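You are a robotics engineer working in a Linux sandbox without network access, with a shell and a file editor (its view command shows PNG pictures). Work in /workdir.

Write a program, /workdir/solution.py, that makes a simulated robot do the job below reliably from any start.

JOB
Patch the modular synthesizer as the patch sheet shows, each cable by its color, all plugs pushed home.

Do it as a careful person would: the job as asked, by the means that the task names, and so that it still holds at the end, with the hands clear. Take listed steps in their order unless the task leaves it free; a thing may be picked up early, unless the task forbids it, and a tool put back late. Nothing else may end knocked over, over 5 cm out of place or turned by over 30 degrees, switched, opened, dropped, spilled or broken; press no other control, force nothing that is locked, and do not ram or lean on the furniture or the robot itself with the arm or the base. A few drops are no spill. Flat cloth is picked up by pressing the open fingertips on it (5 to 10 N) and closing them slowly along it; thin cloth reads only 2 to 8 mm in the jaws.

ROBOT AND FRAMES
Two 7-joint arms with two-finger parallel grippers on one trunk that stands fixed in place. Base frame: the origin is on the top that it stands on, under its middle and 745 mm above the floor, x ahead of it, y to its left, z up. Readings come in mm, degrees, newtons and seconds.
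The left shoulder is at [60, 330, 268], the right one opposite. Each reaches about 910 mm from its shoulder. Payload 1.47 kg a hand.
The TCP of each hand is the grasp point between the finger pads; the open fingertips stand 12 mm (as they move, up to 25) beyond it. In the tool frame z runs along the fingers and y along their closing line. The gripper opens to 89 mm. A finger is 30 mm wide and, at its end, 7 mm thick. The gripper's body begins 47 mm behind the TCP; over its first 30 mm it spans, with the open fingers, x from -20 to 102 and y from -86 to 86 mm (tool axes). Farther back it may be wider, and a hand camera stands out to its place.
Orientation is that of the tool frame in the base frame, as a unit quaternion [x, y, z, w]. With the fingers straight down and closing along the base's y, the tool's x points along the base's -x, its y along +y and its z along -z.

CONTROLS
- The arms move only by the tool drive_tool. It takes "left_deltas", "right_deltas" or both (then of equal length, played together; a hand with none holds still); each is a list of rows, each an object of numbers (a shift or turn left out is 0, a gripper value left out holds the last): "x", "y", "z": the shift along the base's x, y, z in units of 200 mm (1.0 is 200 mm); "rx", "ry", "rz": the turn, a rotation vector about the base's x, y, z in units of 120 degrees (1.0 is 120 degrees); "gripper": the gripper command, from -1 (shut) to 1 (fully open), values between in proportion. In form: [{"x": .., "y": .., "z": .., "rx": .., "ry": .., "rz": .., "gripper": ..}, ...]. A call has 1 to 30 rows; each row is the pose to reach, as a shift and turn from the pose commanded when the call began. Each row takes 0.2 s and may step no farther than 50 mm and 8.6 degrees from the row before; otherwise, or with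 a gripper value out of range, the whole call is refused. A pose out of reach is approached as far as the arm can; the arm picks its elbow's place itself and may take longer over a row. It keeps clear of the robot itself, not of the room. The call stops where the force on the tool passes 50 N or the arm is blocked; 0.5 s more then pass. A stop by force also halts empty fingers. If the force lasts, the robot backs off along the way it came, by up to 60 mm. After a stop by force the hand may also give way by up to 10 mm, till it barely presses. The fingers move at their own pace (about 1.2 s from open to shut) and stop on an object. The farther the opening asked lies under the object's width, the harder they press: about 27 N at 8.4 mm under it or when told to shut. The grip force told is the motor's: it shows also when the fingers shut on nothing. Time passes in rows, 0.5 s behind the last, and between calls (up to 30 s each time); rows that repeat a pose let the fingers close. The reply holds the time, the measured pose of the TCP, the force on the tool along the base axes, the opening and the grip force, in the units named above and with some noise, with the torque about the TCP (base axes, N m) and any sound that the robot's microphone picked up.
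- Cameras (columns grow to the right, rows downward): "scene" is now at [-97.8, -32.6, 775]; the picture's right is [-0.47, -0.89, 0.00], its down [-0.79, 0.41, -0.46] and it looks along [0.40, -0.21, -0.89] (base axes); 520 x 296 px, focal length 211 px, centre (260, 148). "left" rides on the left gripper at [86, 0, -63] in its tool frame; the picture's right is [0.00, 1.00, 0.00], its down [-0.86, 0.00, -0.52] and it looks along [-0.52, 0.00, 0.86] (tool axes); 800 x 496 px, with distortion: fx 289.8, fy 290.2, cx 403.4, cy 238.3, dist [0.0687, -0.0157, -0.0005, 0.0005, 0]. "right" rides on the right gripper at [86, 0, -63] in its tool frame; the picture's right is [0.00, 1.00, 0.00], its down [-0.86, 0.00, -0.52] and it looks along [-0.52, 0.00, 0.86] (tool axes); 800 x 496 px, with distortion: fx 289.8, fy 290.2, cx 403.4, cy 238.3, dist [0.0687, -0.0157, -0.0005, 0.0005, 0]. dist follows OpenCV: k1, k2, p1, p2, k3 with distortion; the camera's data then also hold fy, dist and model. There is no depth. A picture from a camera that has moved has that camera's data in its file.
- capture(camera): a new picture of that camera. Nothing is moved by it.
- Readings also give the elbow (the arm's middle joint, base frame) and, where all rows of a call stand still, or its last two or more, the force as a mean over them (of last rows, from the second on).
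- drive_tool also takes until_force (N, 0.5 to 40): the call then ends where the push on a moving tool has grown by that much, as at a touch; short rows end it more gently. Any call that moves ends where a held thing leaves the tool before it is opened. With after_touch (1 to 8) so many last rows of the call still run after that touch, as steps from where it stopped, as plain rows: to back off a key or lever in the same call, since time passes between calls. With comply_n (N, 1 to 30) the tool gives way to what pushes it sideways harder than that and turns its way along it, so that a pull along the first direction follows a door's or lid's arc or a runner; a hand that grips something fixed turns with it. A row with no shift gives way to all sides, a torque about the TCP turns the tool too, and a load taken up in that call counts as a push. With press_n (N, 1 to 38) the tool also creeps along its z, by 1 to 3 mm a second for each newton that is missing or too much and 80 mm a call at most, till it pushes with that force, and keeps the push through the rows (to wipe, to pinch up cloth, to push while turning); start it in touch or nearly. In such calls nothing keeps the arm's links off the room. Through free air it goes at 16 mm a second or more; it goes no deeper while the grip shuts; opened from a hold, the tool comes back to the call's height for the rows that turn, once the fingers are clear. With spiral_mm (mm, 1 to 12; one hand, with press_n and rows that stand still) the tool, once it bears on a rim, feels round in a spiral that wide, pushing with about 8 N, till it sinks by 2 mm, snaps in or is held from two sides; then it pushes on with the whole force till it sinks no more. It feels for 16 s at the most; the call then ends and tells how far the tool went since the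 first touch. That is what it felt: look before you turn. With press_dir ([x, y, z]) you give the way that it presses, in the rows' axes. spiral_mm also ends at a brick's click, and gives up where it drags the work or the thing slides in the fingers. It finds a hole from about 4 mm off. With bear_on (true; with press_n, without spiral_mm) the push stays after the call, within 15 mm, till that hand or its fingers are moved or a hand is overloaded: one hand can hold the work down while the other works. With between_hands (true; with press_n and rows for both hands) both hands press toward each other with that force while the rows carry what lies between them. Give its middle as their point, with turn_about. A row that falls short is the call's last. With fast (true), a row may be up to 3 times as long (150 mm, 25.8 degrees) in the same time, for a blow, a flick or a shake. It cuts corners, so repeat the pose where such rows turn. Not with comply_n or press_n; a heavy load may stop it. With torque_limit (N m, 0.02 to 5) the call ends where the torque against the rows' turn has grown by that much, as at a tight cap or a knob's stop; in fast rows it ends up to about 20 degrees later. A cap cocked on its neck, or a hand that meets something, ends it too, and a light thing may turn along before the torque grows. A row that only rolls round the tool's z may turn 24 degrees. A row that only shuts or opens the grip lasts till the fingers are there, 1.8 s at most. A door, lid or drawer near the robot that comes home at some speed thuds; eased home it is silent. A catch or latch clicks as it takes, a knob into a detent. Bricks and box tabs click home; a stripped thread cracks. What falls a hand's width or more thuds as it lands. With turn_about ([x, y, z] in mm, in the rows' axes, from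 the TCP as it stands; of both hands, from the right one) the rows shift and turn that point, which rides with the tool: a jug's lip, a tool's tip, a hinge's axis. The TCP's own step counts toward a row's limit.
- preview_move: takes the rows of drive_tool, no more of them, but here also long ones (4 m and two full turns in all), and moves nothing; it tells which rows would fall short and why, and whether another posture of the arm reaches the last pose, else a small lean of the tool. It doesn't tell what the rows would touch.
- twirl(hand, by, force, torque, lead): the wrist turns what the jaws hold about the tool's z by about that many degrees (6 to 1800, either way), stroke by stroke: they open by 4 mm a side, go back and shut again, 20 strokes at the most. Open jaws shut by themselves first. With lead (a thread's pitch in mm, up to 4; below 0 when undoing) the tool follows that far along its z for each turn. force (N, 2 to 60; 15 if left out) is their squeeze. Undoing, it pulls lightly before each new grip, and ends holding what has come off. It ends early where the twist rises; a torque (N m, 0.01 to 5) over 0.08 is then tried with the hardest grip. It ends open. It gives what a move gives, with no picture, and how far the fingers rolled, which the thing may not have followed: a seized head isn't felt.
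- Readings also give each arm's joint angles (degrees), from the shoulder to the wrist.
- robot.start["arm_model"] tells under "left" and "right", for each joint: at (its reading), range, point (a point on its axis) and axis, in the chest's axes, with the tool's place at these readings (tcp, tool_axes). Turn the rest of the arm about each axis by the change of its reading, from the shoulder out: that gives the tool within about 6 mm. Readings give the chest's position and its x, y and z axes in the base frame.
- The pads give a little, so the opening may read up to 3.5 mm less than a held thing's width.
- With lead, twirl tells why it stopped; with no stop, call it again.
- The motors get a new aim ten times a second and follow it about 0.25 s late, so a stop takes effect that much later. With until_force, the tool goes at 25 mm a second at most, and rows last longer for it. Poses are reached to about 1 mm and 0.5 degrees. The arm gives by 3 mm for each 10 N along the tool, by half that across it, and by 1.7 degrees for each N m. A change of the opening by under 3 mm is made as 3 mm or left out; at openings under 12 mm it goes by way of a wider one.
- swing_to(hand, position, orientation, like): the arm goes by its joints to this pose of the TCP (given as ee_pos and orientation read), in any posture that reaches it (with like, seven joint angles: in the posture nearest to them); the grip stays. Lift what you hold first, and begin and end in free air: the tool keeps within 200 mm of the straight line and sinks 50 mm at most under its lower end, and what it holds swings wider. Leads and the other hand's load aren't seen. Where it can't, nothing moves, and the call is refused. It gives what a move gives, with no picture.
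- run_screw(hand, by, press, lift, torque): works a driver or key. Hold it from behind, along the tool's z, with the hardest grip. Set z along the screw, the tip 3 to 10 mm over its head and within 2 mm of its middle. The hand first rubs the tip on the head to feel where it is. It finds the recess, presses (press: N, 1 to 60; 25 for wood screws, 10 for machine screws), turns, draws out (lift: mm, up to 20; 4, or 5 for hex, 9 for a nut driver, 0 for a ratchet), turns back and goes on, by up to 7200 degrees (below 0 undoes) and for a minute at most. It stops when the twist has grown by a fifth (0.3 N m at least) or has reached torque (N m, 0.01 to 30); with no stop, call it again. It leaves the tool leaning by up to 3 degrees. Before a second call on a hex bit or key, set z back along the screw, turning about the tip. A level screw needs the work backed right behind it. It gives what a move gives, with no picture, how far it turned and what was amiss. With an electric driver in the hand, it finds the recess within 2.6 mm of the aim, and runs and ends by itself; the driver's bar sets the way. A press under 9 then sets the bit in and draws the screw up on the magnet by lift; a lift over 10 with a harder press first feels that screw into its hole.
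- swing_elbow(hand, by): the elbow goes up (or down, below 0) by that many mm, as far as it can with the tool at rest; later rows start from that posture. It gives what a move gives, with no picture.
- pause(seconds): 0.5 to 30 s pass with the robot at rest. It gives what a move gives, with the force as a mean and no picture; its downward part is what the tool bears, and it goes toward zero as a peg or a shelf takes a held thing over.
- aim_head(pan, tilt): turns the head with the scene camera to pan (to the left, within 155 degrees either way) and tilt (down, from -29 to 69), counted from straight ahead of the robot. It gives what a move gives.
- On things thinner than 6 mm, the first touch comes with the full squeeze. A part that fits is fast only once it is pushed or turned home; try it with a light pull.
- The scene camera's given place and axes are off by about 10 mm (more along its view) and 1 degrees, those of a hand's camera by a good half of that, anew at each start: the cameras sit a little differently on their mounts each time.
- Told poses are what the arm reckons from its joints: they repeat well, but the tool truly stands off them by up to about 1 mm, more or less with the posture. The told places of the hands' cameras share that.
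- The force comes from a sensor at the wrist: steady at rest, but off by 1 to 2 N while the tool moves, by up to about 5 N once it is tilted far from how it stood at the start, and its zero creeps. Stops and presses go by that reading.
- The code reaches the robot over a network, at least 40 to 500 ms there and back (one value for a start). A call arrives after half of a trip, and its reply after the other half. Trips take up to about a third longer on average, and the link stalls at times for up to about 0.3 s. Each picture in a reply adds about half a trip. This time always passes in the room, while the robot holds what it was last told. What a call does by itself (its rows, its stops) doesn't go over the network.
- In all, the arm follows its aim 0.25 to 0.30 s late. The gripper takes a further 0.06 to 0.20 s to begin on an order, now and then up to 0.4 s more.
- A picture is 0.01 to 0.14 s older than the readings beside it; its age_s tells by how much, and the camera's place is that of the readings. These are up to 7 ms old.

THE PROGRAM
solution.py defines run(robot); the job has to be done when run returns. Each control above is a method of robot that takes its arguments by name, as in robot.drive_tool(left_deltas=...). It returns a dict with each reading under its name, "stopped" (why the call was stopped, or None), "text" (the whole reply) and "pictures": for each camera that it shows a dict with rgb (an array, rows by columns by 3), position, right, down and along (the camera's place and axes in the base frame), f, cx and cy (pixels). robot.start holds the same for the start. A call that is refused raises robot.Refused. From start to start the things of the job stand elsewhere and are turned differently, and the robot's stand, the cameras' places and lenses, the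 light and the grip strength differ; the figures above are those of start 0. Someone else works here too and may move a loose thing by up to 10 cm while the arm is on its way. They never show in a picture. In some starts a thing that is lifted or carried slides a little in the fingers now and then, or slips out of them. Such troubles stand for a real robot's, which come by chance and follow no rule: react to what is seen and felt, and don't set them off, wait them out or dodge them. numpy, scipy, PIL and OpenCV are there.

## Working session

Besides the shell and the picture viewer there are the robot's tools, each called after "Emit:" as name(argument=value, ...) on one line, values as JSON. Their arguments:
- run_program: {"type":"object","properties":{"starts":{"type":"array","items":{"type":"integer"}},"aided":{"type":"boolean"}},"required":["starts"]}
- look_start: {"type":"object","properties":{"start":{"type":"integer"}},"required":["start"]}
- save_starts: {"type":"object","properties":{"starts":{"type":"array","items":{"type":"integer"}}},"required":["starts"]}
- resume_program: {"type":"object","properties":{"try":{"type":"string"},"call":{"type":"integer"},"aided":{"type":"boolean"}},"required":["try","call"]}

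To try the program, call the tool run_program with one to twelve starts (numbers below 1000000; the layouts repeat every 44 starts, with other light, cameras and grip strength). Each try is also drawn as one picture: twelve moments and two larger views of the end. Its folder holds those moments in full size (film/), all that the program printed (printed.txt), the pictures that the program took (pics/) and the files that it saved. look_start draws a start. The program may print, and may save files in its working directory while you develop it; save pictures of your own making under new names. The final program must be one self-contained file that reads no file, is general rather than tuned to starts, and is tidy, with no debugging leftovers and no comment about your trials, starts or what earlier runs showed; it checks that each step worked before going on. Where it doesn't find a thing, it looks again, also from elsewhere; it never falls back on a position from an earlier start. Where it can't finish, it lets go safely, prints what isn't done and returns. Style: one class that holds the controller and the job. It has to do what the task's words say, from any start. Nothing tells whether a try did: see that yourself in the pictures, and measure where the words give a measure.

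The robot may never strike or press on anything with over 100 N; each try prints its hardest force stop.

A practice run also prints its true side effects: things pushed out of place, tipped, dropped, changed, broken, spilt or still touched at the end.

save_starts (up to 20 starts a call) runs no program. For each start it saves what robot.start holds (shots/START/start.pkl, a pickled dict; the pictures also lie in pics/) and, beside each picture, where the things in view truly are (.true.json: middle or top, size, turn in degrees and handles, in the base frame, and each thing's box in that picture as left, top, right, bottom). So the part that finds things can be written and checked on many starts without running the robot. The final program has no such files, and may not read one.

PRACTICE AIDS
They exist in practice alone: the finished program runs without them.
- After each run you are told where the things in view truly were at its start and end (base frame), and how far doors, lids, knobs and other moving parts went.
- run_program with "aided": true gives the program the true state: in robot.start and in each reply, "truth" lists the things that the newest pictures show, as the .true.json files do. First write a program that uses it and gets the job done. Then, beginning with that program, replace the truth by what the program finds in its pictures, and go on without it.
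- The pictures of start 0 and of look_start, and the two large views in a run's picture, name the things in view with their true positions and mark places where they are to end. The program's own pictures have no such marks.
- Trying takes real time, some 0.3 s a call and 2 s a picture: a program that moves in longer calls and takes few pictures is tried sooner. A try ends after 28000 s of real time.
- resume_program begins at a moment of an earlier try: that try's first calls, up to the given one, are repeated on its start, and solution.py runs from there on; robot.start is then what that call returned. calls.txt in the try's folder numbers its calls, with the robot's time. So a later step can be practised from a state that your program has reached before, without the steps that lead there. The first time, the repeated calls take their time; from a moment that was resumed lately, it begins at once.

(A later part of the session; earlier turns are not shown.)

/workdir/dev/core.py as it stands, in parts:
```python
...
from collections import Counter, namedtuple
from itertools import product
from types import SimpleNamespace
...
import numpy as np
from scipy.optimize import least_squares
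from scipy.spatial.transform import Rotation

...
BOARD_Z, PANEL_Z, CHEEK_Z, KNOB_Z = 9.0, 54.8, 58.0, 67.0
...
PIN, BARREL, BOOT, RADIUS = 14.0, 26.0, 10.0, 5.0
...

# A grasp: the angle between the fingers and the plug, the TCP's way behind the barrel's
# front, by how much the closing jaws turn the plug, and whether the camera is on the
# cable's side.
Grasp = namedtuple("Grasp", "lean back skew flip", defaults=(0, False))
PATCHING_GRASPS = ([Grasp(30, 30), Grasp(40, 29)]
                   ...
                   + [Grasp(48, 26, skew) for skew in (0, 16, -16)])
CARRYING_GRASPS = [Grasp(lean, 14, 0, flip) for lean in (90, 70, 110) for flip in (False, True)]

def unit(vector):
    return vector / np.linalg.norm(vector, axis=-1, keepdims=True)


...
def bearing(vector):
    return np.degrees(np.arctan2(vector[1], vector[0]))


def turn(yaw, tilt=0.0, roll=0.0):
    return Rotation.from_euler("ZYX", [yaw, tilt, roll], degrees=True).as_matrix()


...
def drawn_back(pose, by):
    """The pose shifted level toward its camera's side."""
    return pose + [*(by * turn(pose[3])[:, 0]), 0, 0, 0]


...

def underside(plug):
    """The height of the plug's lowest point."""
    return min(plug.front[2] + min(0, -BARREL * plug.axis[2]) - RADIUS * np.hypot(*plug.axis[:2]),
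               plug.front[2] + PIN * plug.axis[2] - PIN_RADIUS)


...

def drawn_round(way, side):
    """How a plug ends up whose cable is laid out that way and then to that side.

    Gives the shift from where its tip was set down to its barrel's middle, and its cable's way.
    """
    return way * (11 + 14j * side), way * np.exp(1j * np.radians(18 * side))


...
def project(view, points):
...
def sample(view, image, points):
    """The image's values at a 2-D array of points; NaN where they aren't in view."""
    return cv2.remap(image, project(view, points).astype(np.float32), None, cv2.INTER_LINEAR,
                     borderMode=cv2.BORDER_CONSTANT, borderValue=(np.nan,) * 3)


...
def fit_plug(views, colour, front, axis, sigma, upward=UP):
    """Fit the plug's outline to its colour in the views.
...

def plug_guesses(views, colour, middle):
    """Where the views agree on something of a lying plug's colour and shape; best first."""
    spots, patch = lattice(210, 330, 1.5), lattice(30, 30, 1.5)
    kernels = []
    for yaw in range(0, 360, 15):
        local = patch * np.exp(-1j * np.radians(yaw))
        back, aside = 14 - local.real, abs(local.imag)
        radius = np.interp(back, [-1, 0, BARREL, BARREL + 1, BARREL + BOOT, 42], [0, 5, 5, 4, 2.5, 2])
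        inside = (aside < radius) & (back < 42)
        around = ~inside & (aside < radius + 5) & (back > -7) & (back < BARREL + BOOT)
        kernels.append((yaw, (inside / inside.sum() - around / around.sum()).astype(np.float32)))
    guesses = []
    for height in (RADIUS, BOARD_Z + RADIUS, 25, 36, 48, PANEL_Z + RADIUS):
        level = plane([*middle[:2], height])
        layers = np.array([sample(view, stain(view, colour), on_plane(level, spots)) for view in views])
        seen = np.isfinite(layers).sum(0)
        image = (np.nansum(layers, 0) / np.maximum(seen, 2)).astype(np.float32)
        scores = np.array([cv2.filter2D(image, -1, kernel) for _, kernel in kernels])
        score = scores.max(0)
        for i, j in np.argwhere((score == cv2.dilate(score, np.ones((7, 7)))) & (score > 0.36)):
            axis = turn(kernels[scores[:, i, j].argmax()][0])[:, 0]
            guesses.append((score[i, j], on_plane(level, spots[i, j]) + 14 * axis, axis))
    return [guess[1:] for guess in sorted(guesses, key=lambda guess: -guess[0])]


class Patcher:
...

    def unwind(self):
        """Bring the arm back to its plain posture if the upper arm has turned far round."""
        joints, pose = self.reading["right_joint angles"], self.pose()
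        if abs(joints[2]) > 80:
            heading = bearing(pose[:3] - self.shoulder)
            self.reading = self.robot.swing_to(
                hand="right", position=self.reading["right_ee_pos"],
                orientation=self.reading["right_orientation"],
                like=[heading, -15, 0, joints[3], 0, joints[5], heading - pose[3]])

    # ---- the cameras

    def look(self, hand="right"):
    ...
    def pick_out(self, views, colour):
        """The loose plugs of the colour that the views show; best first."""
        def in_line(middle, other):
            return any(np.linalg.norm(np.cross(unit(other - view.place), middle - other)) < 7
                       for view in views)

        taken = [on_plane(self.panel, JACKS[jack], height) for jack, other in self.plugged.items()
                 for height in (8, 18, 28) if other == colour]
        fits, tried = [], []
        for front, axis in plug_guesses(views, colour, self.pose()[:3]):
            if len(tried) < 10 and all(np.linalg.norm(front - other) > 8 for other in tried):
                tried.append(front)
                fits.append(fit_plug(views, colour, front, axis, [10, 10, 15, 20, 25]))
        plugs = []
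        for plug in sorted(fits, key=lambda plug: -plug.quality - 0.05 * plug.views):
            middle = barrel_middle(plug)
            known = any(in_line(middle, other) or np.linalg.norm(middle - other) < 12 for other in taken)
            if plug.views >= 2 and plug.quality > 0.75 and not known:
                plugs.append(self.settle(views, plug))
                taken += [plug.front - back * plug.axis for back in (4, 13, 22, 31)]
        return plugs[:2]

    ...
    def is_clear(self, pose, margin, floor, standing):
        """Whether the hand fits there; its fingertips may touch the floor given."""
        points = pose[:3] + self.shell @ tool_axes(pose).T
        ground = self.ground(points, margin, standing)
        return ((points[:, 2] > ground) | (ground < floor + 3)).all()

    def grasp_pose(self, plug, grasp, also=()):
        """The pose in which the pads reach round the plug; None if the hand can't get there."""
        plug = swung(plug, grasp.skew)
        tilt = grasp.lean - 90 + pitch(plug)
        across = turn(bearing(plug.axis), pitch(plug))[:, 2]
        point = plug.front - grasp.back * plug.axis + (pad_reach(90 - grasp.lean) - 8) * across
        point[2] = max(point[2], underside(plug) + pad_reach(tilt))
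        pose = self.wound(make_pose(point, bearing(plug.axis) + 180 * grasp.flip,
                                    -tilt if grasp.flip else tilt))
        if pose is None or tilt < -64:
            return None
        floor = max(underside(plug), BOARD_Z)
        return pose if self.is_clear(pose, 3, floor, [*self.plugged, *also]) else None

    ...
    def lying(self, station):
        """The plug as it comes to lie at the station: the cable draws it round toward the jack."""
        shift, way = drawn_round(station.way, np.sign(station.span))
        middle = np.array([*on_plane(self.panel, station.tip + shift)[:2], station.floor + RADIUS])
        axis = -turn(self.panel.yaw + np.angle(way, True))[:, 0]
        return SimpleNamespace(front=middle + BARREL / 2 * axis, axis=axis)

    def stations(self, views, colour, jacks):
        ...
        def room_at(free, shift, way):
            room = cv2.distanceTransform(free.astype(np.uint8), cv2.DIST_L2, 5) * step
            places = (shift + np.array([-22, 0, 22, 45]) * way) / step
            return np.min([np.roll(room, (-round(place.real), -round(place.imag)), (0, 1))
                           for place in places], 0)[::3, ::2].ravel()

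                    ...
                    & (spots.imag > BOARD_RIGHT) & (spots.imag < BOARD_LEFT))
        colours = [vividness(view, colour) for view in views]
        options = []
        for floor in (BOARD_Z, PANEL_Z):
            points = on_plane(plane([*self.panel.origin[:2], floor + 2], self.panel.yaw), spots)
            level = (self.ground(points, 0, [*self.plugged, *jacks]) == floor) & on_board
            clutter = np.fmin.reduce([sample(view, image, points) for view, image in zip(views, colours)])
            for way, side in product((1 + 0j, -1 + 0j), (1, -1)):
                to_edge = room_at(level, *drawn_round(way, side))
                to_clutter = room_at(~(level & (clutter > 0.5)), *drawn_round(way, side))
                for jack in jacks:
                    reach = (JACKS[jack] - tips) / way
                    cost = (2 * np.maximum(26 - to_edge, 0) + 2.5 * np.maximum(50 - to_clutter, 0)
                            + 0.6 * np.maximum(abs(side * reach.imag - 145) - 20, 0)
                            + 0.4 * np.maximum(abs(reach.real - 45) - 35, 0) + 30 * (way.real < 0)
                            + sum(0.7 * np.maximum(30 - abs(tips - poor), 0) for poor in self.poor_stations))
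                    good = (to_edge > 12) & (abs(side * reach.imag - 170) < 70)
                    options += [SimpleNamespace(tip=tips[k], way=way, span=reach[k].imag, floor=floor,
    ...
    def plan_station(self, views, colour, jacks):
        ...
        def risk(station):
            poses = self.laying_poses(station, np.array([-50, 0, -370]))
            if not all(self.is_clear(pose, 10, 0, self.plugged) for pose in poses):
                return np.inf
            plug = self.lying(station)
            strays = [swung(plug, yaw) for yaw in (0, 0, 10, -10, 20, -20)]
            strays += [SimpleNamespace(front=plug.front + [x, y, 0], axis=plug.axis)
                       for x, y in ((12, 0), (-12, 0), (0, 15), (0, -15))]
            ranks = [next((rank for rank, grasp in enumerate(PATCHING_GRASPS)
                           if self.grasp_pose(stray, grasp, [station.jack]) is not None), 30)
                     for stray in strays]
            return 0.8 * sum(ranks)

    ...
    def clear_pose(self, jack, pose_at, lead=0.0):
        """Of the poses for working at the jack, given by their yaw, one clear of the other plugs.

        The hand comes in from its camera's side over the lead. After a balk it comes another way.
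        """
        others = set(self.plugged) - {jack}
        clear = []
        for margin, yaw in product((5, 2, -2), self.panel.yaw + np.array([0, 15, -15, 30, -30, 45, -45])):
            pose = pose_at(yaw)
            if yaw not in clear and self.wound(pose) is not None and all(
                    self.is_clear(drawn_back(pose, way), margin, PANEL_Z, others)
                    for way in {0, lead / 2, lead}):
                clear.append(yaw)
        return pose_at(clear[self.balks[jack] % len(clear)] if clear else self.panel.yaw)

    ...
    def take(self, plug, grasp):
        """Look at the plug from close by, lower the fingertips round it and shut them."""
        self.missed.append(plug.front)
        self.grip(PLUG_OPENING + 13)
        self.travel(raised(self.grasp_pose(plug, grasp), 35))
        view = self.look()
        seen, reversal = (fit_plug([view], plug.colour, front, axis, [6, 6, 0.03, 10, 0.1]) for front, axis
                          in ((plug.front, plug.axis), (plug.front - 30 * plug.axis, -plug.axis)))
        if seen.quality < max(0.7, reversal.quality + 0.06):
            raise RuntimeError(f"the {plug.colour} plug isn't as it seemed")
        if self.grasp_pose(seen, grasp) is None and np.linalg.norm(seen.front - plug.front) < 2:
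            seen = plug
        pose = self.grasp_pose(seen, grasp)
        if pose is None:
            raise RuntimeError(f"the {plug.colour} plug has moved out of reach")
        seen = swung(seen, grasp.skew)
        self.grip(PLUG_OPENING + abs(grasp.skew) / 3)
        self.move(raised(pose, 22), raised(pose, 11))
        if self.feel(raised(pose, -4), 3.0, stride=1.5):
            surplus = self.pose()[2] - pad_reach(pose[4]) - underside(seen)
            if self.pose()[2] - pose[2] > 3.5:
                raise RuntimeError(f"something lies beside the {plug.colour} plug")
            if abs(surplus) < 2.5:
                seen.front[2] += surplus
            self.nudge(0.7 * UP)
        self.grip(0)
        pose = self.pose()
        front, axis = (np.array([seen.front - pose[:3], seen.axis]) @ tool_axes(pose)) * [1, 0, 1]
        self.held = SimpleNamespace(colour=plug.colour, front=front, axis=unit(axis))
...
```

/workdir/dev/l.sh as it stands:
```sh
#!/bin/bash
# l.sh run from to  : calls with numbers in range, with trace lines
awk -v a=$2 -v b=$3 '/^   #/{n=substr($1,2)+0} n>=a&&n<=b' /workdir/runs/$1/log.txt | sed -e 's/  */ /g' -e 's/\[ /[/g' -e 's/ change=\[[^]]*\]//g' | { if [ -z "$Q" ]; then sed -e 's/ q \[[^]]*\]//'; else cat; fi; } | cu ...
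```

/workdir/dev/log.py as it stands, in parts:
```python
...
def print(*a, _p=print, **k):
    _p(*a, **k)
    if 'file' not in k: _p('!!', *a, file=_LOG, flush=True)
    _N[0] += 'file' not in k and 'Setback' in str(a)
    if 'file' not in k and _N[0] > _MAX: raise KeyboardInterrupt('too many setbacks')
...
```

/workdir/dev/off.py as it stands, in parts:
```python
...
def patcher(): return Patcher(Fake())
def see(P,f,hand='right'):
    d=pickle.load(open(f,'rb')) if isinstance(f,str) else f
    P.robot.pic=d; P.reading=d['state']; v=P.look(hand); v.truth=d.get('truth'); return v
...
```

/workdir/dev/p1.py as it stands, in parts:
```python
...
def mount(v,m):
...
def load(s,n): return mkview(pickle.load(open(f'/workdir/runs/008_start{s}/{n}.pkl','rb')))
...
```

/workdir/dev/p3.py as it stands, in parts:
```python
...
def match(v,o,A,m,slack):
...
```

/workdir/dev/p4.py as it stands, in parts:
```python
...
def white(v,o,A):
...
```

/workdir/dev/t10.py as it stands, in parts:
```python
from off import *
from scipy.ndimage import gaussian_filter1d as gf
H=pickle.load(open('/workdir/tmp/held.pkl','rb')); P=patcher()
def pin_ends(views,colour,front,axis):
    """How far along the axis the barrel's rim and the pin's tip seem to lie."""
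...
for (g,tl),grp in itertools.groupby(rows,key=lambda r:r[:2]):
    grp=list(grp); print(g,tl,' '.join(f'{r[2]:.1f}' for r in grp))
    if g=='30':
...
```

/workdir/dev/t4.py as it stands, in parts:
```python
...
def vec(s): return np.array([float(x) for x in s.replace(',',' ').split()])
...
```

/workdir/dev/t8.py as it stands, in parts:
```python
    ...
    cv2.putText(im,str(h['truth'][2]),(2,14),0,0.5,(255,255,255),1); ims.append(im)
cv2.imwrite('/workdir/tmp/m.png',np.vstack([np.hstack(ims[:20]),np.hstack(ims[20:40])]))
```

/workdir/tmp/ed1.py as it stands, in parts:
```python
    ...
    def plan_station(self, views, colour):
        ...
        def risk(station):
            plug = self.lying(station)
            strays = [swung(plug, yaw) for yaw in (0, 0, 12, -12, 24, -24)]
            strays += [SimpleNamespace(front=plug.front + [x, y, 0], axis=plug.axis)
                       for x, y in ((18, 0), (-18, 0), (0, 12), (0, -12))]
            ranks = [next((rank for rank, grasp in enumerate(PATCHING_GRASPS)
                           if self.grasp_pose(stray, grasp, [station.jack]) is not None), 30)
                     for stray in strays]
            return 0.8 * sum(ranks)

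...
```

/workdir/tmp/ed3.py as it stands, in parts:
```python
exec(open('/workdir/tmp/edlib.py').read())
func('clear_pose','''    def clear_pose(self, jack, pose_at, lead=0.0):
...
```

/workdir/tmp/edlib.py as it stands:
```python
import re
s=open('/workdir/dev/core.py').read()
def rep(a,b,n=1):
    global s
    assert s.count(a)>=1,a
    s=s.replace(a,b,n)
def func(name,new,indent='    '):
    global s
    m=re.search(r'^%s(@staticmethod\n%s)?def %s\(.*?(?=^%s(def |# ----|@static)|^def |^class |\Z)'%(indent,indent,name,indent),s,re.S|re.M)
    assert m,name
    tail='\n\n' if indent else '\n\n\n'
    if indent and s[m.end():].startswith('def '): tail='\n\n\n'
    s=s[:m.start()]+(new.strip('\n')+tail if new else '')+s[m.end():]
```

```bash
cd /workdir && cat > tmp/e6.py <<'EOF'
exec(open('/workdir/tmp/edlib.py').read())
rep('''from scipy.optimize import least_squares
''','''from scipy.ndimage import gaussian_filter1d
from scipy.optimize import least_squares
''')
# grasps
rep('''# A grasp: the angle between the fingers and the plug, the TCP's way behind the barrel's
# front, by how much the closing jaws turn the plug, and whether the camera is on the
# cable's side.
Grasp = namedtuple("Grasp", "lean back skew flip", defaults=(0, False))''',
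'''# A grasp: the angle between the fingers and the plug, the TCP's way behind the barrel's
# front, by how much the closing jaws turn the plug, whether the camera is on the cable's
# side, and how far above the plug's underside the fingertips may come to rest.
Grasp = namedtuple("Grasp", "lean back skew flip spare", defaults=(0, False, 3.0))''')
rep('''CARRYING_GRASPS = [Grasp(lean, 14, 0, flip) for lean in (90, 70, 110) for flip in (False, True)]''',
'''CARRYING_GRASPS = [Grasp(lean, 14, 0, flip, spare) for lean, spare in ((90, 3), (70, 3), (110, 3), (90, 4))
                   for flip in (False, True)]''')
func('drawn_round','''
def drawn_round(way, side, floor):
    """How a plug ends up whose cable is laid out on that floor, that way and then to that side.

    Gives the shift from where its tip was set down to its barrel's middle, and its cable's way.
    """
    along, aside, twist = (11, 4, 8) if floor == PANEL_Z else (17, 25, 26)
    return way * (along + 1j * aside * side), way * np.exp(1j * np.radians(twist * side))
''','')
rep('drawn_round(station.way, np.sign(station.span))','drawn_round(station.way, np.sign(station.span), station.floor)')
rep('room_at(level, *drawn_round(way, side))','room_at(level, *drawn_round(way, side, floor))')
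rep('(clutter > 0.5)), *drawn_round(way, side))','(clutter > 0.5)), *drawn_round(way, side, floor))')
rep('''for yaw in (0, 0, 10, -10, 20, -20)]''','''for yaw in (0, 0, 12, -12, 24, -24)]''')
rep('''for x, y in ((12, 0), (-12, 0), (0, 15), (0, -15))]''','''for x, y in ((12, 0), (-12, 0), (0, 14), (0, -14), (0, 26), (0, -26))]''')
rep('return 0.8 * sum(ranks)','return 0.7 * sum(ranks)')
rep('''        """Whether the hand fits there; its fingertips may touch the floor given."""''',
    '''        """Whether the hand fits there; its fingertips may touch what lies below the floor."""''')
rep('(ground < floor + 3)).all()','(ground < floor)).all()')
rep('floor = max(underside(plug), BOARD_Z)\n','floor = max(underside(plug), BOARD_Z) + grasp.spare\n')
rep('self.is_clear(drawn_back(pose, way), margin, PANEL_Z, others)','self.is_clear(drawn_back(pose, way), margin, PANEL_Z + 1, others)')
rep('if self.pose()[2] - pose[2] > 3.5:','if self.pose()[2] - pose[2] > grasp.spare + 0.5:')
# unwind
func('unwind','''
    def unwind(self):
        """Bring the arm back to its plain posture, if it can, once the upper arm has turned far round."""
        joints, pose = self.reading["right_joint angles"], self.pose()
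        if abs(joints[2]) > 80:
            heading = bearing(pose[:3] - self.shoulder)
            with suppress(self.robot.Refused):
                self.reading = self.robot.swing_to(
                    hand="right", position=self.reading["right_ee_pos"],
                    orientation=self.reading["right_orientation"],
                    like=[heading, -15, 0, joints[3], 0, joints[5], heading - pose[3]])
''')
rep('from itertools import product','from contextlib import suppress\nfrom itertools import product')
# reversal
rep('''def underside(plug):''','''def reversed_ends(plug):
    """The front and axis of a plug that fills the same place the other way round."""
    return plug.front - 30 * plug.axis, -plug.axis


def underside(plug):''')
rep('''                fits.append(fit_plug(views, colour, front, axis, [10, 10, 15, 20, 25]))
''','''                plug = fit_plug(views, colour, front, axis, [10, 10, 15, 20, 25])
                fits.append(plug)
                if plug.quality > 0.6:
                    fits.append(fit_plug(views, colour, *reversed_ends(plug), [10, 10, 15, 20, 25]))
''')
rep('''        seen, reversal = (fit_plug([view], plug.colour, front, axis, [6, 6, 0.03, 10, 0.1]) for front, axis
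                          in ((plug.front, plug.axis), (plug.front - 30 * plug.axis, -plug.axis)))
        if seen.quality < max(0.7, reversal.quality + 0.06):''','''        seen, reversal = (fit_plug([view], plug.colour, *ends, [6, 6, 0.03, 10, 0.1])
                          for ends in ((plug.front, plug.axis), reversed_ends(plug)))
        if seen.quality < max(0.6, reversal.quality):''')
# lean
rep('''def plug_guesses(''','''def pin_lean(views, front, axis):
    """How far the tip of a plug that rides with the camera leans toward it from the axis given.

    That shows in the pin's length from the barrel's rim to the tip, the one edge that
    stays in place while the background changes. The plug is given as of the last view.
    """
    along = np.arange(-8, 26, 0.1)
    sight = unit(front - views[-1].place)
    points = front + along[:, None, None] * axis + np.outer([-0.6, 0, 0.6], unit(np.cross(axis, sight)))
    strips = np.nan_to_num([sample(views[-1], view.rgb / view.white.astype(np.float32), points).mean(1)
                            for view in views])
    chroma = np.ptp(strips, axis=2) / (strips.max(2) + 8)
    rim = along[np.argmin(gaussian_filter1d(chroma.min(0), 5, order=1) * (along < 9))]
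    edges = np.linalg.norm(gaussian_filter1d(np.log(strips + 15), 4, axis=1, order=1), axis=2)
    edges *= gaussian_filter1d((chroma > 0.55) * 1.0, 8, axis=1) < 0.05
    slant = sight @ axis / np.linalg.norm(np.cross(sight, axis))
    surplus = along - rim - (PIN - RADIUS * slant - 0.25)
    leans = np.degrees(surplus / (RADIUS + PIN * slant + 2.3))
    strength = np.sort(edges, 0)[-2] * (leans > -9) * (leans < 22)
    return leans[strength.argmax()] if strength.max() > 0.015 else 0.0


def plug_guesses(''')
open('/workdir/dev/core.py','w').write(s)
EOF
python3 tmp/e6.py && cat > dev/t11.py <<'EOF'
from off import *
H=pickle.load(open('/workdir/tmp/held.pkl','rb')); P=patcher()
rows=[]
for h in H:
    if h['truth'][2]>90: continue
    P.mount['right']=h['mount']; P.white['right']=h['white']; vs=[see(P,d) for d in h['ds']]
    r=pin_lean(vs,h['front'],h['axis'])
    tl=h['truth'][2]-{'30':0,'40':10,'48':18,'dr':0}[h['g']]
    rows.append((h['g'],tl,r))
rows.sort()
import itertools
for (g,tl),grp in itertools.groupby(rows,key=lambda r:r[:2]):
    print(g,tl,' '.join(f'{r[2]:.1f}' for r in grp))
EOF
cd dev && cat off.py | head -30 && python3 t11.py
```

```text
# offline helpers
import pickle,sys,json,glob,os,time
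sys.path.insert(0,'/workdir/dev')
from core import *
np.set_printoptions(suppress=True,linewidth=200,precision=2)
START=pickle.load(open('/workdir/shots/0/start.pkl','rb'))
class Fake:
    start=START
    def capture(s,camera): return {'pictures':{camera:s.pic}}
    def preview_move(s,**k): return {'text':''}
def patcher(): return Patcher(Fake())
def see(P,f,hand='right'):
    d=pickle.load(open(f,'rb')) if isinstance(f,str) else f
    P.robot.pic=d; P.reading=d['state']; v=P.look(hand); v.truth=d.get('truth'); return v
STARTS=(0,2,3,5,6,7,10,11,13,16,27,30)
def runpics(R):
    calls=sorted(int(os.path.basename(f)[1:-4]) for f in glob.glob(R+'/p[0-9]*.pkl'))
    pngs=sorted((f for f in glob.glob(R+'/pics/*.png') if not os.path.basename(f).startswith('000')),key=lambda f:int(os.path.basename(f).split('_')[0]))
    return dict(zip(calls,pngs[-len(calls):] if len(pngs)>len(calls) else pngs))
def runpic(R,n):
    d=pickle.load(open(f'{R}/p{n}.pkl','rb')); d['rgb']=cv2.imread(runpics(R)[n])[:,:,::-1].copy(); return d
def restored(R):
    P=patcher(); vars(P).update(pickle.load(open(R+'/state.pkl','rb'))); return P
30 0 0.0 0.8 1.1
30 1 -4.6 -3.7 -2.4 -1.9 -1.5 -1.5 -1.0 -1.0 -0.7 -0.6 -0.5 -0.4 -0.4 -0.3 -0.1 -0.1 -0.1 -0.1 0.0 0.0 0.0 0.0 0.0 0.0 0.0 0.0 0.0 0.0 0.0 0.4 0.4 0.5 0.6 0.8 0.8 0.9 1.0 1.0 1.0 1.1 1.1 1.3 1.4 1.5 1.5 1.6 1.6 1.6 1.7 1.9 2.1 2.1 2.3 2.4 2.7 3.6 3.6 9.2 12.5 14.8
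30 2 -0.2 0.0 0.0 0.8 1.2 1.4 1.7 3.0 3.5 4.7
30 3 0.0 0.0 0.0 0.0 0.0 0.0 1.4 2.5 2.8
30 4 0.0 6.2
30 5 -4.9 0.0 1.6 4.2 4.8 5.2 5.2
30 6 4.4 5.9
30 7 7.1
30 8 9.9
30 13 13.3
30 18 15.7
30 48 20.2
40 0 -3.4
40 1 -1.1 -0.9 -0.1 0.0 0.1 1.1 1.2 1.2 1.8 3.4 9.2
40 2 1.5 2.2
48 0 -4.5 -0.8 8.5
48 3 4.1
dr 0 1.9
dr 1 0.0 0.0 0.0 4.0 4.5
dr 2 -4.4 -0.7 0.0 0.5 0.5 0.8 1.0 1.5 2.5
dr 3 -2.9 -0.7 0.0
dr 4 -2.2
```

```bash
cd /workdir/dev && cat > t12.py <<'EOF'
from off import *
H=pickle.load(open('/workdir/tmp/held.pkl','rb')); P=patcher()
tiles=[]
for h in H:
    if h['truth'][2]>90: continue
    P.mount['right']=h['mount']; P.white['right']=h['white']; vs=[see(P,d) for d in h['ds']]
    r=pin_lean(vs,h['front'],h['axis'])
    tl=h['truth'][2]-{'30':0,'40':10,'48':18,'dr':0}[h['g']]
    if (abs(r-tl)>5 or (r==0 and tl>3)) and tl<30:
        c=project(vs[-1],h['front']+10*h['axis']).astype(int)
        t=np.vstack([cv2.resize(v.rgb[c[1]-35:c[1]+35,c[0]-25:c[0]+25].astype(np.uint8),None,fx=3,fy=3,interpolation=cv2.INTER_CUBIC) for v in vs])
        t=np.ascontiguousarray(t); cv2.putText(t,f'{tl} {r:.0f}',(3,15),0,0.5,(255,0,0),1); tiles.append(t); print(h['R'],h['n'],h['g'],tl,round(r,1))
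cv2.imwrite('/workdir/tmp/m.png',np.hstack(tiles[:10])[:,:,::-1])
EOF
python3 t12.py
```

```text
015_start2 185 30 1 9.2
015_start5 279 30 4 0.0
015_start5 288 30 5 0.0
016_start0 203 30 1 14.8
016_start2 147 30 1 12.5
016_start2 246 30 1 -4.6
016_start5 464 30 5 -4.9
017_start14 93 dr 3 -2.9
017_start14 132 dr 2 -4.4
017_start14 394 40 1 9.2
017_start14 515 48 0 8.5
017_start8 93 dr 4 -2.2
```

View /workdir/tmp/m.png

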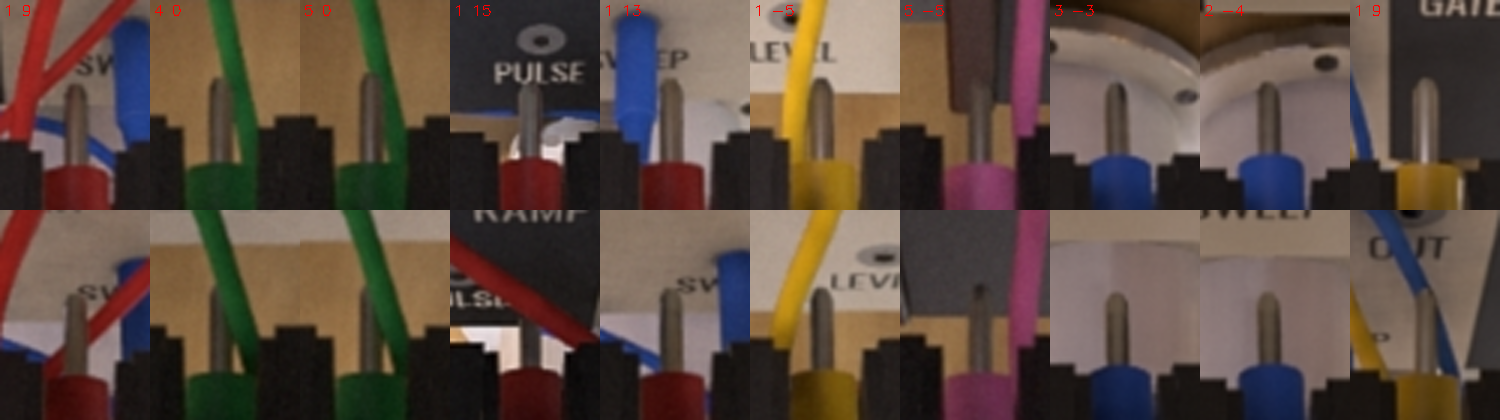

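```bash
cd /workdir && python3 dev/st.py 017 | cut -c1-170 | head -70; dev/l.sh 017_start9 367 392 | cut -c1-180
```

```text
== 017_start12
#51 blu 13 30 q0.93 tilt 1 [-0.1  0.3 13.1] F[-0.4  0.5  1.1] 2s | [0.1 2.3 0.7] F[-0.2 -0.3  0.5] 11s w [-6.8, -0.6] True
#85 blu  2 30 q0.96 tilt 1 [-0.1  0.7  9.5] F[ 0.6  0.3 -0.7] 3s | [-0.5  1.2  3.9] F[ 0.6 -0.8  0.2] 10s w [-6.4, -1.3] True
#167 red  5 30 q0.95 tilt 1 [0.3 0.5 9.5] F[ 0.2  0.1 -0.2] 2s | [1.  2.  1.7] F[-0.2 -0.7  6.2] 18s w [-3.2, 2.5] True
#201 red  6 30 q0.92 tilt 2 [ 0.9  0.8 13.7] F[-0.3  0.1  0.7] 2s | [0.4 1.5 2.6] F[ 0.6 -1.4  0.4] 10s w [-8.1, -2.3] True
#277 yel 10 30 q0.78 tilt 1 [ 0.6 -0.4 14.1] F[-0.1  0.   1. ] 2s | [1.2 0.2 4.5] F[ 0.  -0.3  1.3] 3s w [-4.1, 2.2] True
#312 yel  7 40 q0.91 tilt 11 [0.4 0.6 6.1] F[ 0.1  0.4 -0.3] 4s w [] True
#383 gre 14 30 q0.61 tilt 1 [0.1 0.8 5.6] F[-0.2  0.3  0.5] 3s w [] True
#414 gre  9 30 q0.74 tilt 1 [ 0.7  0.2 13.5] F[-0.2  0.1  0.4] 2s | [1.2 0.9 6. ] F[-0.7  0.4  1.7] 3s w [-4.5, 2.6] True
     seat 52.0 0.80 65.0
#493 pin  0 30 q0.98 tilt 1 [ 0.   1.2 10.2] F[0.  0.5 1. ] 3s | [-0.6  1.9  4.8] F[-0.1 -0.2  1.7] 12s w [-5.6, -0.9] True
#527 pin  8 30 q0.90 tilt 2 [ 0.6 -0.2 14.2] F[-0.4  0.6  2. ] 2s | [1.5 0.6 4.3] F[-0.6 -0.3  1.6] 4s w [-4.1, 2.6] True
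== 017_start14
#51 blu 13 30 q0.91 tilt 1 [ 0.4 -0.3 13.5] F[-0.1  0.2 -0.1] 2s | [0.  2.1 2. ] F[-0.5 -0.2  1.3] 17s w [-5.5, 2.8] True
#94 blu 13 dr q0.89 tilt 3 [0.4 0.7 5. ] F[ 0.9 -0.2 -3.7] 4s w [] True
#133 blu 13 dr q0.92 tilt 2 [-0.1  0.6  5.5] F[ 0.4  1.  -3.2] 3s w [] True
#163 blu  2 40 q0.91 tilt 11 [ 0.2  0.  13.5] F[-0.1 -0.3  1.1] 2s | [-2.8  0.5  4.3] F[0.1 0.  1.1] 5s w [-3.5, 2.1] True
#240 red  6 30 q0.91 tilt 1 [ 0.6 -0.5 13.5] F[ 0.1 -0.5  1. ] 2s | [-0.4 -1.7  2.4] F[ 0.  -0.5  1.1] 17s w [-4.5, 2.6] True
#274 red  5 30 q0.86 tilt 1 [-0.5  0.2 12.7] F[-0.1 -0.4  1.4] 2s | [0.1 0.2 4.2] F[-0.3 -0.5  1.6] 4s w [-4.8, 2.4] True
     seat 52.2 0.84 65.0
#357 yel 10 30 q0.71 tilt 1 [ 0.2  0.  13.9] F[ 0.7 -0.5  1.4] 2s | [-1.3 -4.6 10.3] F[ 2.3 -0.6  8.2] 17s w [] False
#365 yel 10 30 q0.26 tilt 2 [-3.   0.4  6.3] F[ 1.1 -0.3  0.3] 3s w [] True
#404 yel  7 40 q0.87 tilt 11 [ 0.3  0.4 13.5] F[ 0.4 -0.1  0.6] 2s | [-2.2  0.8  3.5] F[0.6 0.3 1.6] 6s w [-3.8, 2.6] True
#482 gre 14 30 q0.48 tilt 1 [ 0.1 -0.5 13.4] F[0.6 0.2 1.7] 2s | [-1.3  2.2  3.6] F[0.2 0.  1.5] 6s w [-5.1, -0.3] True
#516 gre  9 48 q0.67 tilt 18 [ 0.  -0.1 13.7] F[0.6 0.6 1.9] 2s | [0.7 1.3 4.6] F[-0.3  0.3  2.3] 5s w [-3.6, -0.3] True
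     seat 55.9 0.94 65.0
#600 pin  0 30 q0.95 tilt 1 [-1.1  0.7 13. ] F[-0.1 -0.3  1.8] 3s | [0.1 1.6 5.3] F[-0.9  0.   2.3] 4s w [-3.7, -2.2] False
#611 pin  0 30 q0.94 tilt 0 [-3.8 -0.2 13.6] F[ 0.3 -0.2  1.7] 2s | [-2.4  0.6  5.6] F[0.3 0.2 2. ] 3s w [-3.6, 1.1] True
#645 pin  8 30 q0.75 tilt 1 [-0.7 -0.4 13.4] F[0.3 0.1 2.3] 2s | [-0.5  0.4  3.9] F[ 0.4 -0.2  2.2] 4s w [-3.7, 2.9] True
== 017_start8
#51 blu 13 30 q0.96 tilt 1 [-0.2 -0.3 13.7] F[ 0.4 -0.7  0.3] 2s | [ 1.  -2.   5.2] F[ 0.1 -0.5  1.8] 6s w [-4.9, 3.0] True
#94 blu 13 dr q0.98 tilt 4 [ 0.5 -0.2 12.7] F[ 0.3 -0.8  0.9] 2s | [ 0.3 -0.4  5.7] F[ 0.  -1.3  1.2] 4s w [-8.0, -2.0] True
#128 blu  2 40 q0.99 tilt 11 [-0.1 -0.1 13.8] F[ 0.2 -0.7  0.2] 3s | [-0.2 -2.1  5.8] F[ 0.4 -0.5  1.4] 5s w [-4.5, 2.7] True
     seat 59.6 0.97 71.0
#235 red  6 30 q0.97 tilt 1 [ 0.  -0.8 13. ] F[ 0.4 -0.7  1.7] 3s | [-0.2 -0.8  2.7] F[-0.2 -0.7  1.5] 5s w [-6.5, 0.5] True
#269 red  5 30 q0.98 tilt 2 [ 0.6 -0.1 14. ] F[ 0.  -0.7  1.8] 2s | [-0.2 -2.7  4.1] F[ 0.  -0.3  1.5] 8s w [-4.6, 3.1] True
#339 yel 10 30 q0.94 tilt 2 [-0.4 -0.1 13.7] F[ 0.2 -0.8  0.1] 2s | [ 0.  -1.8  5.6] F[-0.4 -0.8  1.6] 5s w [-4.9, 1.7] True
#373 yel  7 30 q0.86 tilt 1 [-0.3 -0.2 12.6] F[ 0.2 -0.9  0.5] 3s | [-0.4 -1.   3.6] F[-0.2 -1.   0.7] 4s w [-6.3, 2.2] True
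#487 gre 14 30 q0.59 tilt 2 [-0.4  0.2 13.9] F[ 0.6 -0.4  0.4] 2s | [-0.7 -1.3  4.8] F[0.  0.  1.5] 4s w [-4.8, 1.3] True
#561 gre  9 30 q0.92 tilt 0 [-0.7 -0.5 12.7] F[ 0.3 -0.8  0.9] 3s | [-0.3 -0.9  5.2] F[-0.9 -0.7  1.9] 3s w [-5.7, 1.5] True
     seat 52.1 0.84 65.0
== 017_start9
#51 blu 13 30 q0.94 tilt 2 [ 0.1  0.2 13.9] F[-0.6  0.4  0.1] 2s | [1.2 0.9 3.3] F[ 0.  -0.3 -0.3] 3s w [-5.3, 2.6] True
#85 blu  2 30 q0.91 tilt 5 [-0.4  0.9 13.3] F[-0.5  0.2 -0.8] 2s | [0.4 1.1 4.1] F[ 0.2  0.3 -0.2] 3s w [-4.3, 0.2] True
#155 red  6 30 q0.89 tilt 3 [-0.2  0.5  5.9] F[ 0.3  0.3 -2.8] 3s w [] True
#185 red  5 30 q0.88 tilt 1 [ 0.3  0.4 13.4] F[-0.4  0.5  0.6] 2s | [0.9 1.  5.9] F[-0.5  0.  -0.2] 3s w [-4.6, 2.7] True
     seat 51.8 0.84 65.0
#262 yel 10 30 q0.60 tilt 1 [ 0.1  0.4 13.7] F[-0.6  0.7 -0.5] 2s | [0.  1.6 4.7] F[-0.1 -0.3 -0.6] 12s w [-6.1, -0.3] True
#296 yel  7 40 q0.92 tilt 11 [0.3 0.8 5.7] F[-1.3  0.2  0. ] 3s w [] True
#368 gre 14 30 q0.47 tilt 7 [ 0.8 -0.4 14.1] F[-0.2 -0.1 -1.3] 2s | [-4.7 -1.9  3.9] F[-0.3 -0.2  0. ] 15s w [-0.2, 0.1] False
#379 gre 14 30 q0.76 tilt 48 [-2.7  1.6  8.9] F[-0.3 -0.2 -0.6] 3s w [] True
#409 gre  9 40 q0.78 tilt 11 [ 0.  -0.1 13.5] F[-0.3  0.5 -1. ] 2s | [-0.5  1.4  5.3] F[ 0.7 -0.7 -0.9] 11s w [-6.2, -1.8] True
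#497 gre 14 dr q0.84 tilt 1 [0.2 0.8 4.8] F[-0.4  0.4 -1.4] 4s w [] True
 #367 PIC 67 right
< see_held {colour=green front=[191.6 -468.8 95.3] axis=[-0.002, -0.02, -1.0] views=1 quality=0.46780935}
 truth [([233.0, -590.0, 14.0], 119.0, 90), ([194.0, -467.0, 105.0], 66.0, 7)]
< aim [193.5 -467.3 54.6]
< cover (0, 0)
> set_pin (14, [212.3 -479.4 82.6 -32.7 30. 0. ], 0)
 #368 t663 r3 [212.9 -479.6 100. ] [-32.4 30.4 0.3] F [-0.2 0. -1.4] o 9.6 
 #369 t665 r18 [213.1 -479.8 96.7] [-32.4 30.4 0.3] F [-0.2 -0.1 -1.3] o 9.6 {'until_force': 6.0} STOP 6 the force on the tool changed by as much as was asked; the commanded pose n
 #370 t680 r3 [207.6 -481.3 86.5] [-32.2 30.7 0.5] F [-0.3 -0.2 0. ] o 9.6 {'press_n': 9, 'press_dir': [0, 0, -1], 'spiral_mm': 4.5} STOP 3 it sank and bears again, or is held from
 #371 t681 r1 [208.7 -479.5 86.3] [-32.2 30.6 0.3] F [-0.3 -0.2 -1. ] o 9.6 
 #372 t681 r1 [206.6 -483.2 86.5] [-32.3 30.6 0.5] F [-0.2 0.1 -0.8] o 9.6 
 #373 t682 r1 [207.7 -481.4 86.2] [-32.2 30.6 0.3] F [-0.3 0. -1.1] o 9.6 
< set_pin False
 #374 t683 r3 [207.3 -481.6 111.9] [-32.3 30.5 0.3] F [0.2 -0.1 -1.7] o 9.6 
 #375 t685 r3 [201.3 -496. 151.1] [-32.6 18.2 -0.2] F [0.1 -0.1 -1.3] o 9.6 
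 #376 PIC 68 right
 #377 t687 r3 [212.5 -478.3 121.2] [-32.9 30. 0.1] F [-0.3 0. -1.2] o 9.6 
 #378 PIC 69 right
< see_held {colour=green front=[192.3 -468.3 98.4] axis=[0.011, 0.017, -1.0] views=1 quality=0.7620372}
 truth [([234.0, -590.0, 14.0], 117.0, 90), ([196.0, -468.0, 106.0], 63.0, 48)]
< aim [193.4 -467.1 54.6]
< cover (0, 0)
> set_pin (14, [212.2 -479.2 77.4 -32.7 30. 0. ], -4)
 #379 t689 r4 [208.8 -477.2 94.9] [-32.4 30. 0.1] F [-0.1 -0.2 -1. ] o 9.6 
 #380 t692 r18 [209.5 -477.6 86.3] [-32.3 30. 0.1] F [-0.3 -0.2 -0.6] o 9.6 {'until_force': 6.0} STOP 10 the force on the tool changed by as much as was asked; the commanded pose n
< set_pin True
 #381 t693 r1 [209.4 -477.6 86.3] [-32.3 30. 0.1] F [-0.4 -0.3 -1.3] o 19.6 
 #382 t693 r1 [209.5 -477.6 86.3] [-32.3 30. 0.1] F [-0.3 -0.2 -1.2] o 19.6 
 #383 t696 r4 [219.8 -484.2 137.3] [-32.3 30.1 0.1] F [-0.2 -0.2 -1.5] o 19.6 
> advance (green, None)
 #384 t698 r9 [279.4 -554.1 184.9] [-0.1 0. 0. ] F [-0.2 0.2 -0.4] o 19.6 
 #385 t700 r1 [279.4 -554. 184.8] [-0.1 0. 0. ] F [-0.1 0.2 -0.6] o 88.8 
 #386 PIC 70 right
 #387 t701 r4 [244.5 -618.6 200.3] [-0.1 -0.1 0.2] F [0. 0.3 -0.5] o 88.8 
 #388 PIC 71 right
 #389 t703 r4 [280.5 -684.4 185.4] [-0.1 -0. -0.3] F [-0.2 0.1 -0.7] o 88.8 
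 #390 PIC 72 right
< pick_out ({colour=green front=[223.1 -594.8 14. ] axis=[-0.892, -0.453, 0.0] views=3 quality=0.9815984})
 truth [([234.0, -589.0, 14.0], 117.0, 90), ([195.0, -471.0, 59.0], 62.0, 87)]
> take ({colour=green front=[223.1 -594.8 14. ] axis=[-0.892, -0.453, 0.0] views=3 quality=0.9815984}, (40, 29, -16, False))
 #392 t708 r1 [280.4 -684.1 185.3] [-0.1 -0.1 -0.3] F [0.1 0.1 -0.5] o 32.6 
```

```bash
cd /workdir && cat dev/st.py | head -40; cat > dev/t13.py <<'EOF'
from t4 import *
out=[]
for R in sorted(glob.glob('/workdir/runs/01[6-9]_*')+glob.glob('/workdir/runs/02*')):
    L=open(R+'/log.txt').read().split('\n'); last=None; row=[]
    for i,l in enumerate(L):
        m=re.match(r'   #(\d+) t\d+ r\d+ \[(.*?)\] \[(.*?)\] F',l)
        if m: last=np.array([*vec(m[2]),*vec(m[3])])
        if l.startswith('< see_held'):
            fr=vec(re.search(r'front=\[(.*?)\]',l)[1]); ax=vec(re.search(r'axis=\[(.*?)\]',l)[1]); q=float(re.search(r'quality=([-\d.e]+)',l)[1])
            y=((fr-last[:3])@turn(last[3]))[1]; ay=(ax@turn(last[3]))[1]
        if l.startswith('> set_pin'): seated=vec(re.search(r'\[(.*?)\]',l)[1]); end=None
        if m and 'spiral' in l: end=last
        if l.startswith('< set_pin True') and end is not None and q>0.7:
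            d=(end[:3]-seated[:3])@turn(seated[3]); row.append((y,ay*14,d[1],d[0]))
    if row: print(R[-11:],'seen y',np.round([r[0] for r in row],1),'\n      ended y',np.round([r[2] for r in row],1),'\n      ended x',np.round([r[3] for r in row],1)); out+=row
out=np.array(out); print(np.corrcoef(out.T).round(2), out.std(0), out.mean(0), np.polyfit(out[:,0],out[:,2],1))
EOF
cd dev; python3 t13.py
```

```text
# python3 dev/st.py run... : per set_pin: true tilt, offsets, depth at touch, spiral time and sink, wiggle
import re,sys,ast,numpy as np,glob
np.set_printoptions(suppress=True,precision=1)
for R in sys.argv[1:]:
  for D in sorted(glob.glob(f'/workdir/runs/{R}*')):
    L=open(D+'/log.txt').read().split('\n'); print('==',D.split('/')[-1])
    vec=lambda s:np.array([float(x) for x in re.findall(r'-?\d+\.?\d*',s)])
    g='';calls=None;tr=None
    for i,l in enumerate(L):
        if l.startswith('> take'): g=l[l.rfind('(')+1:][:2]
        if l.startswith('> draw_out'): g='dr'
        if l.startswith('< see_held'):
            fr=vec(re.search(r'front=\[(.*?)\]',l)[1]); q=float(re.search(r'quality=([\d.]+)',l)[1]); c=re.search(r'colour=(\w+)',l)[1]; tr=None
            if L[i+1].startswith('  truth'):
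                T=[t for t in ast.literal_eval(L[i+1][8:]) if np.linalg.norm(np.array(t[0])-fr)<25]; tr=T[0] if T else None
        if l.startswith('> set_pin'): v=vec(l); j=int(v[0]); seat=v[1:4]; calls=[]
        m=re.match(r'   #(\d+) t(\d+) r\d+ \[(.*?)\] \[.*?\] F \[(.*?)\]',l)
        if m and calls is not None: calls.append((int(m[1]),int(m[2]),vec(m[3]),vec(m[4]),l))
        if l.startswith('< set_pin'):
            print(f'#{calls[0][0]} {c[:3]} {j:2d} {g} q{q:.2f} tilt',tr and tr[2],' | '.join(f"{k[2]-seat} F{k[3]} {k[1]-p[1]}s" for p,k in zip(calls,calls[1:3])),'w',[k[3][1] .item() for k in calls[3:5]],l[10:]); calls=None
        if l.startswith('< is_seated') and L[i+1].startswith('  truth'):
            f=vec(re.search(r'front=\[(.*?)\]',L[i-1])[1]); T=[t for t in ast.literal_eval(L[i+1][8:]) if np.linalg.norm(np.array(t[0])-f)<22]
            if T and (T[0][0][2]!=65 or abs(f[2]-55)>0.8): print('     seat',f[2],re.search(r'quality=([\d.]{3,4})',L[i-1])[1],T[0][0][2])
017_start12 seen y [-2.  -1.7 -1.3 -1.7 -1.5 -2.  -1.5 -1.7] 
      ended y [2.3 1.2 2.  1.5 0.2 0.9 1.9 0.6] 
      ended x [ 0.2 -0.5  1.1  0.4  1.2  1.2 -0.5  1.5]
017_start14 seen y [-2.1 -2.7 -2.7 -2.1 -2.4 -2.6 -1.6] 
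      ended y [ 2.1  0.5 -1.7  0.2  0.8  0.6  0.4] 
      ended x [-0.  -2.8 -0.4  0.1 -2.2 -2.4 -0.5]
/017_start8 seen y [1.  2.2 1.7 1.1 1.7 1.9 1.5 1.6] 
      ended y [-2.  -0.4 -2.1 -0.8 -2.7 -1.8 -1.  -0.9] 
      ended x [ 1.   0.3 -0.2 -0.2 -0.1  0.  -0.4 -0.3]
/017_start9 seen y [-2.  -1.6 -1.1 -2. ] 
      ended y [1.  1.1 1.  1.4] 
      ended x [ 1.2  0.3  0.9 -0.6]
[[ 1.    0.67 -0.71  0.19]
 [ 0.67  1.   -0.29  0.05]
 [-0.71 -0.29  1.    0.02]
 [ 0.19  0.05  0.02  1.  ]] [1.66 0.12 1.38 1.05] [-0.89 -0.06  0.23 -0.06] [-0.59 -0.3 ]
```

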